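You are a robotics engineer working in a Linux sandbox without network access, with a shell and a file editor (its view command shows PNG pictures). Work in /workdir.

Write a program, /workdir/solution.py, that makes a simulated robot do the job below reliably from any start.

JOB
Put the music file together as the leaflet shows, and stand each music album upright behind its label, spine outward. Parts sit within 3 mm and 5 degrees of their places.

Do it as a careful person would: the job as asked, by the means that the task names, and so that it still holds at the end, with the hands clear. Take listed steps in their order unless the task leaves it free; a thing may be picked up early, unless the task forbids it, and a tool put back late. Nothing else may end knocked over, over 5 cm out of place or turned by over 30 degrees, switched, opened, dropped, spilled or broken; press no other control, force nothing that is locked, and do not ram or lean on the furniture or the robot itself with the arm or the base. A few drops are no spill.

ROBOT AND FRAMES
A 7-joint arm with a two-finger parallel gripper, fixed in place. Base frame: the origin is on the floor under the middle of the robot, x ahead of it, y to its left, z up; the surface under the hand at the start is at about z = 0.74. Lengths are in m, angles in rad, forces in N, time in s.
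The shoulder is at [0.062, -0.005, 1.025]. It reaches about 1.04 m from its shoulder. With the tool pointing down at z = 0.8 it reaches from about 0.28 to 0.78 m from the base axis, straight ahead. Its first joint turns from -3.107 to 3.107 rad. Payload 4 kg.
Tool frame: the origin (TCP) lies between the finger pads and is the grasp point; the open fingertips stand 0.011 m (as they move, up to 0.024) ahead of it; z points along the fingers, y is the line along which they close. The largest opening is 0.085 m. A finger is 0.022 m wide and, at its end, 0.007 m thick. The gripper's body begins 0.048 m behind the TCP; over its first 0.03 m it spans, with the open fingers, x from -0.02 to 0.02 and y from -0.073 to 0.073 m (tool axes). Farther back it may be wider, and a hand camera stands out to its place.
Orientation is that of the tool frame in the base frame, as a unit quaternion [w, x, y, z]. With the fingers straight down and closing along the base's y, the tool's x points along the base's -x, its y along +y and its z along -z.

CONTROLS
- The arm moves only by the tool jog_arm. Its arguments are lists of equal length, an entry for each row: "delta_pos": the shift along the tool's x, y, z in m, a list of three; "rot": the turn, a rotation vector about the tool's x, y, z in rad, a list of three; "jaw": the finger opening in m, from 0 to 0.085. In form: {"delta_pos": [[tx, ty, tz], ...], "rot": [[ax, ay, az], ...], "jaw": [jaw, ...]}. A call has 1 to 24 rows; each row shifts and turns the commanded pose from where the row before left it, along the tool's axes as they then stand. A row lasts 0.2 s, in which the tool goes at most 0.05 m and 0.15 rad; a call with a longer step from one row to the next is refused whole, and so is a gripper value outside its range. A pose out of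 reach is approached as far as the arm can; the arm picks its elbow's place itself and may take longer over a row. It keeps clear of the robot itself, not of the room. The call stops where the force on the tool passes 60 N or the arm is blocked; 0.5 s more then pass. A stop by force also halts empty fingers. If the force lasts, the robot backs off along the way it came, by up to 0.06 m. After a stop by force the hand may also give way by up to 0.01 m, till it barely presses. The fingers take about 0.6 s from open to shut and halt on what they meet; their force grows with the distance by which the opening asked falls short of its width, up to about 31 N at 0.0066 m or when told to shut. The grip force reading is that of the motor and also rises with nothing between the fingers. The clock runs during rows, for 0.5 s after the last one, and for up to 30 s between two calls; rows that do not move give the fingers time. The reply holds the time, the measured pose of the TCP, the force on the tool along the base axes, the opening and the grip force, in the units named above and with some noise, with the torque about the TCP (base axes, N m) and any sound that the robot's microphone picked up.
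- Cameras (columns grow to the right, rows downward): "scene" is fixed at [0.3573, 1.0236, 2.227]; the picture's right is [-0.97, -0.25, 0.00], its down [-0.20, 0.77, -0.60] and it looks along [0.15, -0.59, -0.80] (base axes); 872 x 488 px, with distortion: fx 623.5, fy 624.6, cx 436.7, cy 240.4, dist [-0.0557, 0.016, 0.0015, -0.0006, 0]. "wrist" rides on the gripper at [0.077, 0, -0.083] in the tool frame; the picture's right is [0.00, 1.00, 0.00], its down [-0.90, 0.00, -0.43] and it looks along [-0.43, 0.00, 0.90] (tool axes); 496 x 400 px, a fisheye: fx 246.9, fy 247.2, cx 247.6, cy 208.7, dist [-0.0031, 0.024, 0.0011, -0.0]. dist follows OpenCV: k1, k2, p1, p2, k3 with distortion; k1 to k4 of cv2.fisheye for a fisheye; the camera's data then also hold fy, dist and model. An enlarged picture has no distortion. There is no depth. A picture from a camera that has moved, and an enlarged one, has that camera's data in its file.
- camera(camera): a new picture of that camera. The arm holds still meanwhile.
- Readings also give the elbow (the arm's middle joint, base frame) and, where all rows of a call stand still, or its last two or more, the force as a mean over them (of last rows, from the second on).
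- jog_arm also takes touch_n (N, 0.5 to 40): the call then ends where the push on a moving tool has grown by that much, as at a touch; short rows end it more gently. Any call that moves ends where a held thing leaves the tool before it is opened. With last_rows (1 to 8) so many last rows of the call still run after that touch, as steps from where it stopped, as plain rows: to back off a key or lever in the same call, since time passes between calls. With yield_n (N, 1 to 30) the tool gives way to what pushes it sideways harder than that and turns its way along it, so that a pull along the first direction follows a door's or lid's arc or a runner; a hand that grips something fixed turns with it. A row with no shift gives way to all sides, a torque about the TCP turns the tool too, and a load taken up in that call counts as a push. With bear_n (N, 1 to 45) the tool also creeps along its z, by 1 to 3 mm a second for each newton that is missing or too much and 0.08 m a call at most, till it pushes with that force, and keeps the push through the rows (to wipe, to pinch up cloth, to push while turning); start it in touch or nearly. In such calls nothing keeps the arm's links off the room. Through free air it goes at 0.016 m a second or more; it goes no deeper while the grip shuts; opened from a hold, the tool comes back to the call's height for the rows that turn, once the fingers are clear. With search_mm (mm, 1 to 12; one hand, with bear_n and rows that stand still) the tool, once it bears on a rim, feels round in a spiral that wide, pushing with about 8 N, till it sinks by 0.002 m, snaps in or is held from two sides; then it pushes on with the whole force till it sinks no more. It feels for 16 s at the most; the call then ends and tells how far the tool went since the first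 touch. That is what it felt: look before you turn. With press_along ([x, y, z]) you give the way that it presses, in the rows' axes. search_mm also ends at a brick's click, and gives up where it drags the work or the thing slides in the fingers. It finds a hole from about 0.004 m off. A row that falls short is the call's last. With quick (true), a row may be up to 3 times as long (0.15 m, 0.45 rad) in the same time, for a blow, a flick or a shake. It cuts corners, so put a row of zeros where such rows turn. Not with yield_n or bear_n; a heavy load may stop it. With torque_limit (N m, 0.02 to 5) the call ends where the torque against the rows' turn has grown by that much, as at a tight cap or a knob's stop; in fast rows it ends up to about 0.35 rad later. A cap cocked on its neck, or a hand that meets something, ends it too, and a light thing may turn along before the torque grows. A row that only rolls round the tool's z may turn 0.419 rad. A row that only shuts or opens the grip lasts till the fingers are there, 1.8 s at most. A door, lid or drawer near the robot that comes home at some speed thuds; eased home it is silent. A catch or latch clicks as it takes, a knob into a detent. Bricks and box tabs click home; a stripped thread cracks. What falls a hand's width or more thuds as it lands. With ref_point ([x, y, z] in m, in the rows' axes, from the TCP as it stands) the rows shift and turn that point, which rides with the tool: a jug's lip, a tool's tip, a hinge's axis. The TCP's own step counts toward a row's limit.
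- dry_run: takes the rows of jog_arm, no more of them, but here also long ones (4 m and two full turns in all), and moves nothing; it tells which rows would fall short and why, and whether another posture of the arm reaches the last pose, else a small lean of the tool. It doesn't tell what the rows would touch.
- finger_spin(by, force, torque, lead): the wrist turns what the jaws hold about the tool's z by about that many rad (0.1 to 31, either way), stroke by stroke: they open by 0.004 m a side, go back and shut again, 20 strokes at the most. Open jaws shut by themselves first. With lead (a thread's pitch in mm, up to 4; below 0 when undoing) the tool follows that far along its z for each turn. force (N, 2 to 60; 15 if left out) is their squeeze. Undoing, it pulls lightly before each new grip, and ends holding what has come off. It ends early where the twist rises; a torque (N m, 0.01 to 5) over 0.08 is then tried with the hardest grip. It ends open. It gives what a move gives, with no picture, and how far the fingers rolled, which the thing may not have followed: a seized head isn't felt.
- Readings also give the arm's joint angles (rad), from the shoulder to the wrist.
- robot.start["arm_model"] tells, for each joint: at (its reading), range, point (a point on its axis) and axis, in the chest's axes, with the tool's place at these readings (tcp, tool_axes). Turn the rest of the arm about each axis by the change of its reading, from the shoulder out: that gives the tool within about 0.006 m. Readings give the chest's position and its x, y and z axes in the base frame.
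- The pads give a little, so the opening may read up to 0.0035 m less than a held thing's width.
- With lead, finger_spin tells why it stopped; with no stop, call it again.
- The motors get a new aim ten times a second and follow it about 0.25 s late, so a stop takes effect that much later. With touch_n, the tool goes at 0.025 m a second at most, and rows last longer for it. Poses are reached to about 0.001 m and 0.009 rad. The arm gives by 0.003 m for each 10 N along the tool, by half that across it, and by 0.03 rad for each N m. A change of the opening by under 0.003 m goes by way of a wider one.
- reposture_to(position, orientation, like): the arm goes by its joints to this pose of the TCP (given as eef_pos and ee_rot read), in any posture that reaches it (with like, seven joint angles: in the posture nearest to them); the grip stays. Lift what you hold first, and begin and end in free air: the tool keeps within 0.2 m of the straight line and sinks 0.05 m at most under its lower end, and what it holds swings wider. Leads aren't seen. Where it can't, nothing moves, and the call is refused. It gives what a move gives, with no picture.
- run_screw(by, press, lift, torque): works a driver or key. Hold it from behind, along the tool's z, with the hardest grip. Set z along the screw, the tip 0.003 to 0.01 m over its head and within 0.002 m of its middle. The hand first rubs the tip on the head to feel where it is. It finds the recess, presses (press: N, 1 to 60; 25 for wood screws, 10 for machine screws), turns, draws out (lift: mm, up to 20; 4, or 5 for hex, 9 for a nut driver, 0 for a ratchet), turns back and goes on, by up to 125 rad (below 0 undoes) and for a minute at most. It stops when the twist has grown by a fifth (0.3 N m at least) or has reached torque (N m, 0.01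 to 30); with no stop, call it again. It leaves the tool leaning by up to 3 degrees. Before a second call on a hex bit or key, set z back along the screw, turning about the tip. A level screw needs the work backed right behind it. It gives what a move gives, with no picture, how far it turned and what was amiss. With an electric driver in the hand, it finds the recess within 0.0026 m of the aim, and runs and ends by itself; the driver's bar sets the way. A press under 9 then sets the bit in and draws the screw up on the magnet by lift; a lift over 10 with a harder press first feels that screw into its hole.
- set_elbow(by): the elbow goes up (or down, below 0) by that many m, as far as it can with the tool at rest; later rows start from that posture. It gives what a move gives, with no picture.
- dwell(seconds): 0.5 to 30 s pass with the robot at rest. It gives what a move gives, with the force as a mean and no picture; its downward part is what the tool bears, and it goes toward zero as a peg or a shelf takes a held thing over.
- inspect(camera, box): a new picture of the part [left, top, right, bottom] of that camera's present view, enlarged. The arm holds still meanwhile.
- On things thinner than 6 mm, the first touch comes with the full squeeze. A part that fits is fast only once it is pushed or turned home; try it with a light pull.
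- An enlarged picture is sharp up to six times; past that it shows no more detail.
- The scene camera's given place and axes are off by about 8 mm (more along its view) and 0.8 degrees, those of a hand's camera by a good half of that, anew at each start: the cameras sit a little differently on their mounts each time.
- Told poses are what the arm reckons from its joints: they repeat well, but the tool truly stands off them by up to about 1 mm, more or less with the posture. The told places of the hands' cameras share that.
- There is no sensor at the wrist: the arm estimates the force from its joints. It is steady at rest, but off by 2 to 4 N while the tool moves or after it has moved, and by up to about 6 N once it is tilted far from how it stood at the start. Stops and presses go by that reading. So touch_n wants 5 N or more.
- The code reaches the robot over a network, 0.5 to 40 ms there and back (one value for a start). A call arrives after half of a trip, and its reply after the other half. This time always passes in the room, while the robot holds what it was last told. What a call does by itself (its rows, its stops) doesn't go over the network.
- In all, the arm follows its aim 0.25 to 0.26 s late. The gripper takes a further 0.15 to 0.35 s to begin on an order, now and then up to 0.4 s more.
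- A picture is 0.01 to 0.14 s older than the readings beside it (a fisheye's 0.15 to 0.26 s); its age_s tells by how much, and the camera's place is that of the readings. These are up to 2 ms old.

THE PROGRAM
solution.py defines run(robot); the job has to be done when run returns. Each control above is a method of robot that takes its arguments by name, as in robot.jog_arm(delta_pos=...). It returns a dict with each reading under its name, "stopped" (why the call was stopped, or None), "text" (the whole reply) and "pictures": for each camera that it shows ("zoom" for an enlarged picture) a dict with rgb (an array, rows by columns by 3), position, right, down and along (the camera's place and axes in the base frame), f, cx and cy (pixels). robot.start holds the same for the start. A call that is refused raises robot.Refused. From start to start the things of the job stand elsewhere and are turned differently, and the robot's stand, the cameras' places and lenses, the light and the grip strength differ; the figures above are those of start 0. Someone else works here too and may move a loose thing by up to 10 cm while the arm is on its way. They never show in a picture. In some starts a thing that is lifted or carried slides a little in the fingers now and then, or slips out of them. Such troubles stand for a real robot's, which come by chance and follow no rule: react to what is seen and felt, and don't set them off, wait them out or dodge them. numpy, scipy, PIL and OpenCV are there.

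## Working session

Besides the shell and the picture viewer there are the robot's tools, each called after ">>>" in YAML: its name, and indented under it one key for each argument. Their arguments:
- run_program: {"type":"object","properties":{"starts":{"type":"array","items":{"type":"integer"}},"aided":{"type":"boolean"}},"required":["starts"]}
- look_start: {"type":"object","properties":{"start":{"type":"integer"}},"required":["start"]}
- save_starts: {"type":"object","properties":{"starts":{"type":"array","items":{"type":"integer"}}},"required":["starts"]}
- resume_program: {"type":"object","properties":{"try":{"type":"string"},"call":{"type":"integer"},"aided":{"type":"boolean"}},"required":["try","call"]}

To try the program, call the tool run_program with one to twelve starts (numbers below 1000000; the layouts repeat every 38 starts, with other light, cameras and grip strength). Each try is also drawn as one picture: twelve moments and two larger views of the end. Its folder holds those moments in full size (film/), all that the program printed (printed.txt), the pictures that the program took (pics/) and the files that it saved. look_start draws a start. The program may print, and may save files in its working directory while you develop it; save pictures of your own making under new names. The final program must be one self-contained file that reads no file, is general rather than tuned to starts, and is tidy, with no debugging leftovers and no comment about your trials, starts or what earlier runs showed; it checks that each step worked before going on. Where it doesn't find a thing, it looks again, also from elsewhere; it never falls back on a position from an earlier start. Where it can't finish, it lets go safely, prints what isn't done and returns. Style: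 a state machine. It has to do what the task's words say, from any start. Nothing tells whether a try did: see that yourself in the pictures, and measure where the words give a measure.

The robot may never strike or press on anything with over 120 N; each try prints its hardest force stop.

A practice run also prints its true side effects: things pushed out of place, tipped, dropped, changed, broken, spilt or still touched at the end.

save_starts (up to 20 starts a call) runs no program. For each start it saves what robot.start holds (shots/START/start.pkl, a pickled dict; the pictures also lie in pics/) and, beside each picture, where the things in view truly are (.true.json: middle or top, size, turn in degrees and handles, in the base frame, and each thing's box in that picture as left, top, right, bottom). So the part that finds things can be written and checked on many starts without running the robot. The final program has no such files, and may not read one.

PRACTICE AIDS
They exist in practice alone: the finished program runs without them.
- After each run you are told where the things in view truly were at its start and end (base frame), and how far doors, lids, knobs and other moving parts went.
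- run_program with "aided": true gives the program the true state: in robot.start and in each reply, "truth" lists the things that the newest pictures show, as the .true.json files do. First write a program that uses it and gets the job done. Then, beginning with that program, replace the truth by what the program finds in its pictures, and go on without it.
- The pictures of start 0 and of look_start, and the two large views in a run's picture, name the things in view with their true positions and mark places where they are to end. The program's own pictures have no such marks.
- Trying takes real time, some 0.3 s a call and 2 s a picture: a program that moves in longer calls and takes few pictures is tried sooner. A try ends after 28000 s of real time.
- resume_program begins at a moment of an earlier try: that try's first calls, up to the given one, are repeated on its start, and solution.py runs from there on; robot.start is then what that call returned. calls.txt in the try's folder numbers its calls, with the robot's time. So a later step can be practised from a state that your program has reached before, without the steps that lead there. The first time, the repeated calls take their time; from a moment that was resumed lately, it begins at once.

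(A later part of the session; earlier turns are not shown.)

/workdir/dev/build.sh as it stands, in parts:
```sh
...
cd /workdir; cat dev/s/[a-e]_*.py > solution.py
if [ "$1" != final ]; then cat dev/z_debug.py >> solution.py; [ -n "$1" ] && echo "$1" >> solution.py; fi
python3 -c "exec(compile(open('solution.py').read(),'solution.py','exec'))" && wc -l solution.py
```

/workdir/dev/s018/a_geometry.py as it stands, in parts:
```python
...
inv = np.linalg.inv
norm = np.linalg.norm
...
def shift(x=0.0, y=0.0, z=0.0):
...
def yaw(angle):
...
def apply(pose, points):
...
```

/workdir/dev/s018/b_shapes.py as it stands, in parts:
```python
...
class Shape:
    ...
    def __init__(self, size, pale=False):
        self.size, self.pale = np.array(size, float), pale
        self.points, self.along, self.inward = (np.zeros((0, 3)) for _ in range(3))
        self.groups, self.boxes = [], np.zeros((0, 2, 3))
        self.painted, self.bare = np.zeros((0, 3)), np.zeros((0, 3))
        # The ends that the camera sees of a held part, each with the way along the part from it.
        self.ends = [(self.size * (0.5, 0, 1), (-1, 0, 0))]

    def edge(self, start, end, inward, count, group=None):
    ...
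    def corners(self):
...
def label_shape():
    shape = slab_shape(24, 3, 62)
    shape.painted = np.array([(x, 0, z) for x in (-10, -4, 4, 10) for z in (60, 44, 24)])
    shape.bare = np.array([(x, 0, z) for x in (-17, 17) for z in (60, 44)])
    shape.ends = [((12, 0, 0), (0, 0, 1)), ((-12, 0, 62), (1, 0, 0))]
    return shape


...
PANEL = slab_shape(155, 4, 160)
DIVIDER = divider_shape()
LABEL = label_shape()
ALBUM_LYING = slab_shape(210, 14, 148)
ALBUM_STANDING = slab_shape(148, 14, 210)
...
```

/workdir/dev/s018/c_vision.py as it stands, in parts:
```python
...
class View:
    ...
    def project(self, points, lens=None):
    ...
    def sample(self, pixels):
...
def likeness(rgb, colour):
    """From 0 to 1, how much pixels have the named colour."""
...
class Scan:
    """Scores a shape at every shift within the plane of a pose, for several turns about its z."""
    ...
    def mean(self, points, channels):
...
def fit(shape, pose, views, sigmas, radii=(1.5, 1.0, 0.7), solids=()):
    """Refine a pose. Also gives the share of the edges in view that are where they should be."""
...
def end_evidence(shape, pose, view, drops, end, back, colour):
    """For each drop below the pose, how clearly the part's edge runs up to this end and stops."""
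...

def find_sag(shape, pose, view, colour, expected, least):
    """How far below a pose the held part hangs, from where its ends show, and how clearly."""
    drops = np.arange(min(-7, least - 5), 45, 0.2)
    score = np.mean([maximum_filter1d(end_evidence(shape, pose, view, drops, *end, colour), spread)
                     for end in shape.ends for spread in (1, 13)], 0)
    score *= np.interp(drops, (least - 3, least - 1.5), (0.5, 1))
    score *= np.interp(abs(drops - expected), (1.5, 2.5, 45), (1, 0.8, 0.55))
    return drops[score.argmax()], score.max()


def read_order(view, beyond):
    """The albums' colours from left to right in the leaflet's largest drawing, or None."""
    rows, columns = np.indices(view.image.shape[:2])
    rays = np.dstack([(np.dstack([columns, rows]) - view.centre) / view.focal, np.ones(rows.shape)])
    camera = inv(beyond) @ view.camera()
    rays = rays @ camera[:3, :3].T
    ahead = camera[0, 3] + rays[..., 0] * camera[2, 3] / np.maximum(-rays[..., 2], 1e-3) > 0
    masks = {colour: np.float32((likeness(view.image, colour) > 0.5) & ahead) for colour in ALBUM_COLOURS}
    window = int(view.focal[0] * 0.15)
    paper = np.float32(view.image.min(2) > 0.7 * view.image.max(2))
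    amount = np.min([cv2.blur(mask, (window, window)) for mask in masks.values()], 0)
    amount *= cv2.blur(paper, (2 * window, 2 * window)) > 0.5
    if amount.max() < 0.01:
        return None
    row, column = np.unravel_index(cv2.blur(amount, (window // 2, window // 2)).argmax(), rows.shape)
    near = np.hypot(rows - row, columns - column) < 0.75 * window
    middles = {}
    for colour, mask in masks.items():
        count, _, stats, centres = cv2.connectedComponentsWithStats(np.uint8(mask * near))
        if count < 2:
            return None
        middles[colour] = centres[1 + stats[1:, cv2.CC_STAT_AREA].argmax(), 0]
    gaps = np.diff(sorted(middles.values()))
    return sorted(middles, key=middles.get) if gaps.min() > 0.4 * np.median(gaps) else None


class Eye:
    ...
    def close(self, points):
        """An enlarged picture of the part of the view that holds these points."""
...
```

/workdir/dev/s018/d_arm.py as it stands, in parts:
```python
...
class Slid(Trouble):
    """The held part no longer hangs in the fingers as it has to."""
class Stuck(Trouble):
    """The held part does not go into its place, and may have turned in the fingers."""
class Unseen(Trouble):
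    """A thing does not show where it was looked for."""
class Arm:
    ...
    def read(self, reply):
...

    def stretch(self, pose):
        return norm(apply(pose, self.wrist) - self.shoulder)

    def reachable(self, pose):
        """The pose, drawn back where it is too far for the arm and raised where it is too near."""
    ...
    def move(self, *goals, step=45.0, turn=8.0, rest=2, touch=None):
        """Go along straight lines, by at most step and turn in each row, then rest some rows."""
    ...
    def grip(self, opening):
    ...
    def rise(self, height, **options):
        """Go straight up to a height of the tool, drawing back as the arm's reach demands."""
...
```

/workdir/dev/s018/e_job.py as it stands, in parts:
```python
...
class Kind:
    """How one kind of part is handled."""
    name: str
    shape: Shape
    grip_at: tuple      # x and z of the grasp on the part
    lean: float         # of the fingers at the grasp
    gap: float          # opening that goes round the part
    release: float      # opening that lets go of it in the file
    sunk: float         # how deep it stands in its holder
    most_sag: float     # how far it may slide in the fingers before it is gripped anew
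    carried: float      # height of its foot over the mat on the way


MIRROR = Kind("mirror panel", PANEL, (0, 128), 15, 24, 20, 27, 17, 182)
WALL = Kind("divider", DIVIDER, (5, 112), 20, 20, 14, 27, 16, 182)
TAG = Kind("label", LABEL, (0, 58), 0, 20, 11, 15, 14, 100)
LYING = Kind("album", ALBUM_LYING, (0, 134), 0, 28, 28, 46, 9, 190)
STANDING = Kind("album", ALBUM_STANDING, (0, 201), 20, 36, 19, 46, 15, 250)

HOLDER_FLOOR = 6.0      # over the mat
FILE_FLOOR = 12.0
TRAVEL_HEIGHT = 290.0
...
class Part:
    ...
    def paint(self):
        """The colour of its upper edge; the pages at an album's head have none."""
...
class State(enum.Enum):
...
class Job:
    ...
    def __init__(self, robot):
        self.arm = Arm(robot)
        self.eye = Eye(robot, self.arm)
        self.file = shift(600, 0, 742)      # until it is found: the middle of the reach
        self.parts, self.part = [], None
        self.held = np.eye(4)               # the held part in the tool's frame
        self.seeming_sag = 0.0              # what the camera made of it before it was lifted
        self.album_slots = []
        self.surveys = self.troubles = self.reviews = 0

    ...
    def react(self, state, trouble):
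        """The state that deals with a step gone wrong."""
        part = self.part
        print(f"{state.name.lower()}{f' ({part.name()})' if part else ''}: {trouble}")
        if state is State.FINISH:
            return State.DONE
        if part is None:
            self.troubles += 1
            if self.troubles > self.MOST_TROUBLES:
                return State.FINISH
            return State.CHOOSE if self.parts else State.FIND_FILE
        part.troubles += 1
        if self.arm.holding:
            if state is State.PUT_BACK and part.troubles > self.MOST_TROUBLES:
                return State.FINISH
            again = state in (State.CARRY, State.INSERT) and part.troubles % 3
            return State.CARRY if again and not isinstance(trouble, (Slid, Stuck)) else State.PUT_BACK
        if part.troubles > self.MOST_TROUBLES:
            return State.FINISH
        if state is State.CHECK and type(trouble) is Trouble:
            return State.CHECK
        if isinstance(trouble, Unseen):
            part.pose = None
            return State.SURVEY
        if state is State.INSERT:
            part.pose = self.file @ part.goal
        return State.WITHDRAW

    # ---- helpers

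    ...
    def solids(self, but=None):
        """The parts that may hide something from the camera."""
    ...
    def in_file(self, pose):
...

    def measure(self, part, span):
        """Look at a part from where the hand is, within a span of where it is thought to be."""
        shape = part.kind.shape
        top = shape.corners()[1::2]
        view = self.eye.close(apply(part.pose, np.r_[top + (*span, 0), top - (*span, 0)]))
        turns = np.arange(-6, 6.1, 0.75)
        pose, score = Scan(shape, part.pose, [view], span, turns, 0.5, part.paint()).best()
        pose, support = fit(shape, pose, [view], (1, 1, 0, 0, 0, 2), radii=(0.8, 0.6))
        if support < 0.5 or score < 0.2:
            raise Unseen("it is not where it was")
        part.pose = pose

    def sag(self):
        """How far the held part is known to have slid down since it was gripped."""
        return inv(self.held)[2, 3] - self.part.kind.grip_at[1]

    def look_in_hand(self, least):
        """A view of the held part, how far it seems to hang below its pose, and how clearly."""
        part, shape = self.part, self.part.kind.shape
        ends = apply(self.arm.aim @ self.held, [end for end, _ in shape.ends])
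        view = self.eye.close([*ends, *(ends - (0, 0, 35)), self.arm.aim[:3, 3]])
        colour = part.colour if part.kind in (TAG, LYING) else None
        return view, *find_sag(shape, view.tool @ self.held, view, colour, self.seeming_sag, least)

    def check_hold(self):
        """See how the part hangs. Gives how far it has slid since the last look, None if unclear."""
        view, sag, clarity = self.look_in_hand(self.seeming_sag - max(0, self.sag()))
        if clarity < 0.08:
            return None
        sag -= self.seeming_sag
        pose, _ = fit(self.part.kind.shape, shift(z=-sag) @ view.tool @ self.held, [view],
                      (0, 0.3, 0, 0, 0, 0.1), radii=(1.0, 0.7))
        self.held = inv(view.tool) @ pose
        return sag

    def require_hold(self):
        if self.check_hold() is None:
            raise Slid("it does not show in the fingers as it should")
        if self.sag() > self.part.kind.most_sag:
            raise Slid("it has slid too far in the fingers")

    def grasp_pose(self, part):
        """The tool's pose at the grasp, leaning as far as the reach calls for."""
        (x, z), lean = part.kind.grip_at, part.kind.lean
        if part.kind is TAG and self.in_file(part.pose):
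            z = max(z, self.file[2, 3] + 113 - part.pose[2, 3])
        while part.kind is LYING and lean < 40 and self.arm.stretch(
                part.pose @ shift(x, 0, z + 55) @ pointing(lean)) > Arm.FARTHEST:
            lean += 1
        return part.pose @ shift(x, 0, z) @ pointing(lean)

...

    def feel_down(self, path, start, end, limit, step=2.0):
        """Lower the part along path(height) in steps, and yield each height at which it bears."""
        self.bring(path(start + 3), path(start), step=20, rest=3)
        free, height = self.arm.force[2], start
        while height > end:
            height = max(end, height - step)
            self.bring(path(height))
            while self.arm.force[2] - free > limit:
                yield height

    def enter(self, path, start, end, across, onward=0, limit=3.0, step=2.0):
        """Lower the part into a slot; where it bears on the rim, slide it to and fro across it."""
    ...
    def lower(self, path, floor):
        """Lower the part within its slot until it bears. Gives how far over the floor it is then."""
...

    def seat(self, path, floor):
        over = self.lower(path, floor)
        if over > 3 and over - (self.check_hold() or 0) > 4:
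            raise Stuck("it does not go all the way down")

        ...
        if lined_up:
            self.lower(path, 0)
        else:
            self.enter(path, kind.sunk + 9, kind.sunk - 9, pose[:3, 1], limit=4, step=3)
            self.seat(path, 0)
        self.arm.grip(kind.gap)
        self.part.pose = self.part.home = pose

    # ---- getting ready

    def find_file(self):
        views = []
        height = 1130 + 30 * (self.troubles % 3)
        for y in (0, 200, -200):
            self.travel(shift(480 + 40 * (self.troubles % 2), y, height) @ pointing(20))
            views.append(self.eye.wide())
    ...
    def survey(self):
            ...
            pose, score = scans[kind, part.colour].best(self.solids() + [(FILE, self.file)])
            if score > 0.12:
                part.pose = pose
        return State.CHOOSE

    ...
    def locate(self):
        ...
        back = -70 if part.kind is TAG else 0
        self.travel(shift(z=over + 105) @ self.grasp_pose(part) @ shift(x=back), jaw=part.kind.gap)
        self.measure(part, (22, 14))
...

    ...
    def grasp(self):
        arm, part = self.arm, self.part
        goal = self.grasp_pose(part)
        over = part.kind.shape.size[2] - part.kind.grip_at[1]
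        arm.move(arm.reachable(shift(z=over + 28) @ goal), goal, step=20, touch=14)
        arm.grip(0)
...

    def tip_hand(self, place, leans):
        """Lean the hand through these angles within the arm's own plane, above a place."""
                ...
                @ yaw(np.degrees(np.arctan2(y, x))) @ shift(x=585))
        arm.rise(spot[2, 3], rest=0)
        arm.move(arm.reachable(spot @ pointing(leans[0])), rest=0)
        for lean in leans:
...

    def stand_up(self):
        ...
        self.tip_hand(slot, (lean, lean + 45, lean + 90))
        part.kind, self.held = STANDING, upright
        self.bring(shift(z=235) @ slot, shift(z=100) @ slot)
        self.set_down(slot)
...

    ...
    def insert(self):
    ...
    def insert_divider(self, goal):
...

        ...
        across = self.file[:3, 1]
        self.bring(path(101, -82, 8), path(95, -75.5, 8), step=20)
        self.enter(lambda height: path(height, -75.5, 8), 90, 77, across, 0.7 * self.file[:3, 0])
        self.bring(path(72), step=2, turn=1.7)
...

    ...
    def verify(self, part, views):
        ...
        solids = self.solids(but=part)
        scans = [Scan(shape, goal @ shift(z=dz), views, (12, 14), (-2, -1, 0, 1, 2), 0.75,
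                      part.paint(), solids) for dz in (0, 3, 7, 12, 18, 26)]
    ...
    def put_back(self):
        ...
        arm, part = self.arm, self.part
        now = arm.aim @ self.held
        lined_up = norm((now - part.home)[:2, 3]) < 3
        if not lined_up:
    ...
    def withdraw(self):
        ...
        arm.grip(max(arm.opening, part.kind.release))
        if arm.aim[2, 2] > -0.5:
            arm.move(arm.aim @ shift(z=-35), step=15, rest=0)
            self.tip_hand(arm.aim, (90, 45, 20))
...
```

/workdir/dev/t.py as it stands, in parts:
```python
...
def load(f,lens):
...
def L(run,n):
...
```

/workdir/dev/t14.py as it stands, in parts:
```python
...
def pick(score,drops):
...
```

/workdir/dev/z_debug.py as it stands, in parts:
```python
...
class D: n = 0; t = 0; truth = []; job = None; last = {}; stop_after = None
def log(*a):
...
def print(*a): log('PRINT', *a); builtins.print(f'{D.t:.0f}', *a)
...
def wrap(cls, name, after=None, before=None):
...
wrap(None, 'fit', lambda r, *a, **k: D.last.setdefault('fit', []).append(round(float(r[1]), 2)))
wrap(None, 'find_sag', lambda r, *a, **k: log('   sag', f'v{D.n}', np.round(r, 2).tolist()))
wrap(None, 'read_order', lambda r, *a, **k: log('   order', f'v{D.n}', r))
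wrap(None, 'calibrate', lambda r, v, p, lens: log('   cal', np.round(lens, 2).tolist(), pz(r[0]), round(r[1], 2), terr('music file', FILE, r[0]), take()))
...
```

```bash
cd /workdir; cat > /tmp/p1.py <<'EOF'
import sys; sys.path.insert(0,'dev'); from sub import sub
sub('s/b_shapes.py',[
("""        # The ends that the camera sees of a held part, each with the way along the part from it.
        self.ends = [(self.size * (0.5, 0, 1), (-1, 0, 0))]
""","""        self.ends = [self.size * (0.5, 0, 1)]       # what the camera sees of it while it is held
"""),
("    shape.ends = [((12, 0, 0), (0, 0, 1)), ((-12, 0, 62), (1, 0, 0))]\n","    shape.ends = [(12, 0, 0), (-12, 0, 62)]\n"),
])
sub('s/c_vision.py',[
(("def find_sag(","def read_order("),'''def plate_cue(shape, pose, view, drops, colour):
    """For each drop, how clearly a plate's top edge ends where its far corner would be."""
    evidence = end_evidence(shape, pose, view, drops, shape.ends[0], (-1, 0, 0), None)
    return (evidence + maximum_filter1d(evidence, 13)) / 2


def label_cue(shape, pose, view, drops, colour):
    """For each drop, how clearly a label's lit face lies between its shaded top and its foot."""
    blur = 1.3      # the step in brightness shows this much too high
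    points = apply(pose, shape.size * (0.5, 0, 1)) - (drops[:, None] - blur) * (0, 0, 1)
    tip = view.project(points)
    across, down = (view.project(points + way) - tip for way in (pose[:3, 1], (0, 0, -1)))
    down *= (norm(across, axis=1) / norm(down, axis=1))[:, None]
    face, top = (view.sample(tip[:, None] + side * down[:, None] * np.linspace(0.4, 2, 6)[:, None])
                 for side in (1, -1))
    lit, shaded = face.max(2).mean(1), top.max(2).mean(1)
    head = likeness(face, colour).mean(1) * np.maximum(lit - shaded, 0) / (lit + 10)
    foot = end_evidence(shape, pose, view, drops, shape.ends[0], (0, 0, 1), colour)
    return head * (0.3 + maximum_filter1d(foot, 41))


def album_cue(shape, pose, view, drops, colour):
    """For each drop, how well the width at which an album's top face would show fits its edges."""
    length, width, top = shape.size
    x, _, height = apply(inv(pose), view.camera()[:3, 3]) - (0, 0, top)
    xs, ys = np.linspace(18, min(length / 2 - 10, x + 22), 24), np.arange(-13, 13, 0.1)
    points = np.stack(np.broadcast_arrays(xs[:, None], ys, top), -1)
    middles = np.arange(-2.5, 2.6, 0.05)[:, None]
    half = (width - 0.2) / 2 * height / (height + drops)
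    best = np.zeros(len(drops))
    for turn in np.arange(-1, 1.1, 0.25):
        colours = view.sample(view.project(apply(pose @ yaw(turn), points)))
        slope = np.quantile(norm(colours[:, 4:] - colours[:, :-4], axis=2), 0.25, 0)
        left, right = (np.interp(middles + side * half, ys[2:-2], slope / (slope + 100))
                       for side in (-1, 1))
        best = np.maximum(best, np.sqrt(left * right).max(0))
    return best


'''),
])
sub('s/e_job.py',[
(("    carried: float      # height","HOLDER_FLOOR ="),'''    carried: float      # height of its foot over the mat on the way
    cue: object         # what tells how it hangs in the fingers


MIRROR = Kind("mirror panel", PANEL, (0, 128), 15, 24, 20, 27, 17, 182, plate_cue)
WALL = Kind("divider", DIVIDER, (5, 112), 20, 20, 14, 27, 16, 182, plate_cue)
TAG = Kind("label", LABEL, (0, 58), 0, 20, 11, 15, 12, 100, label_cue)
LYING = Kind("album", ALBUM_LYING, (0, 134), 0, 28, 28, 46, 5, 190, album_cue)
STANDING = Kind("album", ALBUM_STANDING, (0, 201), 20, 36, 19, 46, 13, 250, album_cue)

'''),
("        self.seeming_sag = 0.0              # what the camera made of it before it was lifted\n",""),
(("    def measure(self","    def grasp_pose("),'''    def measure(self, part, span):
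        """Look at a part from where the hand is, within a span of where it is thought to be."""
        shape = part.kind.shape
        top = shape.corners()[1::2]
        view = self.eye.close(apply(part.pose, np.r_[top + (*span, 0), top - (*span, 0)]))
        scan = Scan(shape, part.pose, [view], span, np.arange(-6, 6.1, 0.75), 0.5, part.paint())
        pose, score = scan.best(() if self.in_file(part.pose) else self.solids(but=part))
        pose, support = fit(shape, pose, [view], (1, 1, 0, 0, 0, 2), radii=(0.8, 0.6))
        if support < 0.4 or score < 0.22:
            raise Unseen("it is not where it was")
        part.pose = pose

    def sag(self):
        """How far the held part is known to have slid down since it was gripped."""
        return inv(self.held)[2, 3] - self.part.kind.grip_at[1]

    def look_in_hand(self, drops):
        """A view of the held part, and for each drop below its pose how well that fits the view."""
        kind = self.part.kind
        ends = apply(self.arm.aim @ self.held, kind.shape.ends)
        view = self.eye.close([*ends, *(ends - (0, 0, 35)), self.arm.aim[:3, 3]])
        return view, kind.cue(kind.shape, view.tool @ self.held, view, drops, self.part.colour)

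    def find_far_corner(self):
        """While a gripped plate still stands, its far corner tells where it is along its length."""
        drops = np.arange(-14, 14, 0.2)
        view, score = self.look_in_hand(drops)
        if score.max() > 0.15:
            camera = apply(inv(view.tool @ self.held), view.camera()[:3, 3])
            x, _, z = camera - self.part.kind.shape.ends[0]
            drop = drops[score.argmax()]
            self.held = self.held @ shift(x=x * drop / (z + drop))

    def check_hold(self):
        """See how the part hangs. Gives how far it has slid since the last look, None if unclear."""
        if self.arm.level():
            return None
        least = -max(0, self.sag())
        drops = np.arange(least - 7, 45, 0.2)
        view, score = self.look_in_hand(drops)
        score *= np.interp(drops, (least - 4, least - 2.5), (0.5, 1))
        score *= np.interp(abs(drops), (1.5, 2.5, 45), (1, 0.9, 0.7))
        if score.max() < 0.08:
            return None
        sag = drops[score.argmax()]
        pose, _ = fit(self.part.kind.shape, shift(z=-sag) @ view.tool @ self.held, [view],
                      (0, 0.3, 0, 0, 0, 0.1), radii=(1.0, 0.7))
        self.held = inv(view.tool) @ pose
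        return sag

    def require_hold(self):
        if self.check_hold() is None:
            raise Slid("it does not show in the fingers as it should")
        if self.sag() > self.part.kind.most_sag:
            raise Slid("it has slid too far in the fingers")

    def gap(self, part):
        """The opening that goes round a part where it stands."""
        return part.kind.release + 5 if self.in_file(part.pose) else part.kind.gap

'''),
(("    def seat(self","    # ---- getting ready"),'''    def seat(self, path, floor, slack=3):
        over = self.lower(path, floor)
        if over > slack and over - (self.check_hold() or 0) > slack + 1:
            raise Stuck("it does not go all the way down")

    def set_down(self, pose):
        """Stand the held part in a slot of a holder, from above, and let go."""
        kind = self.part.kind
        droop = 12 if self.arm.level() else 0       # an album hangs askew from a level hand

        def path(height):
            return shift(z=height) @ pose

        self.enter(path, kind.sunk + 9 + droop, kind.sunk - 9, pose[:3, 1], limit=4, step=3)
        self.seat(path, 0, 3 + droop)
        self.arm.grip(kind.gap)
        self.part.pose = pose

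'''),
("            if score > 0.12:\n","            if score > (0.11 if kind is TAG else 0.27):\n"),
("shift(x=back), jaw=part.kind.gap)","shift(x=back), jaw=self.gap(part))"),
(("        self.seeming_sag = 0.0\n        if part.kind is not TAG","    def tip_hand("),'''        if part.kind.cue is plate_cue:
            self.find_far_corner()
        arm.rise(goal[2, 3] + part.kind.sunk + 8, step=8)
        try:
            self.require_hold()
        except Slid:
            self.lower(lambda height: shift(z=height) @ part.pose, 0)
            arm.grip(self.gap(part))
            raise
        return State.STAND_UP if part.kind is LYING else State.CARRY

'''),
("        arm.rise(spot[2, 3], rest=0)\n","        arm.rise(spot[2, 3], step=20, rest=0)\n"),
("        part.kind, self.held = STANDING, upright\n","        part.kind, part.home, self.held = STANDING, slot, upright\n"),
("""        arm, part = self.arm, self.part
        height = part.kind.carried
        arm.rise(arm.aim[2, 3] + self.file[2, 3] + height - (arm.aim @ self.held)[2, 3], rest=0)
""","""        arm, part = self.arm, self.part
        height = part.kind.carried
        self.lift()
"""),
("    def feel_down(self",'''    def lift(self):
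        """Raise the held part to the height at which it is carried."""
        way = self.file[2, 3] + self.part.kind.carried - (self.arm.aim @ self.held)[2, 3]
        self.arm.rise(self.arm.aim[2, 3] + way, step=15, rest=0)

    def feel_down(self'''),
("path(95, -75.5, 8), step=20)\n        self.enter(lambda height: path(height, -75.5, 8)","path(95, -74.7, 8), step=20)\n        self.enter(lambda height: path(height, -74.7, 8)"),
("views, (12, 14), (-2","views, (4, 14), (-2"),
(("        now = arm.aim @ self.held\n","        return State.WITHDRAW\n\n    def withdraw"),'''        self.lift()
        height = self.file[2, 3] + part.kind.carried - part.home[2, 3]
        arm.move(arm.reachable(shift(z=height) @ part.home @ inv(self.held)), step=35)
        self.check_hold()
        self.set_down(part.home)
'''),
("        if arm.aim[2, 2] > -0.5:\n","        if arm.level():\n"),
])
sub('s/d_arm.py',[("    def stretch(self, pose):",'''    def level(self):
        """Whether the fingers point ahead rather than down."""
        return self.aim[2, 2] > -0.5

    def stretch(self, pose):''')])
sub('z_debug.py',[("wrap(None, 'find_sag', lambda r, *a, **k: log('   sag', f'v{D.n}', np.round(r, 2).tolist()))\n",
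"wrap(Job, 'look_in_hand', lambda r, j, drops: log('   sag', f'v{D.n}', np.round([drops[r[1].argmax()], r[1].max()], 2).tolist()))\n")])
EOF
python3 /tmp/p1.py; dev/build.sh
cat > dev/t18.py <<'EOF'
exec(open('/workdir/dev/t14.py').read().split("if __name__")[0])
rows=pickle.load(open('dev/held018.pk','rb')); R=collections.defaultdict(list)
for run,n,t,st,kind,col,ref,sag,cl,e in rows:
    if kind in('divider','mirror panel') or st in('STAND_UP',) or (st=='PUT_BACK' and run[9:] in('4','5')) or (run[9:] in('9','43') and t>620): continue
    v=L(run,n); P=v.tool@v.p['held']; drops=np.arange(-9,45,0.2)
    sc=v.kind.cue(v.kind.shape,P,v,drops,col)*np.interp(abs(drops),(1.5,2.5,45),(1,0.9,0.7))
    d,s,d2,r=pick(sc,drops); R[kind].append((d-e[2],s,r))
for k,a in R.items(): print(k,len(a),np.percentile(a,[0,5,50,95,100],0).T.round(2).tolist())
EOF
python3 dev/t18.py
```

```text
1397 solution.py
label 167 [[-2.01, -0.99, -0.04, 1.0, 1.5], [0.19, 0.48, 0.61, 0.73, 0.79], [0.0, 0.02, 0.11, 0.3, 0.52]]
album 90 [[-0.81, -0.6, 0.23, 1.42, 1.98], [0.14, 0.17, 0.25, 0.42, 0.48], [0.33, 0.39, 0.49, 0.68, 0.75]]
albumS 138 [[-1.34, -0.28, 0.79, 1.93, 2.68], [0.3, 0.33, 0.61, 0.68, 0.71], [0.46, 0.49, 0.57, 0.81, 0.92]]
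```

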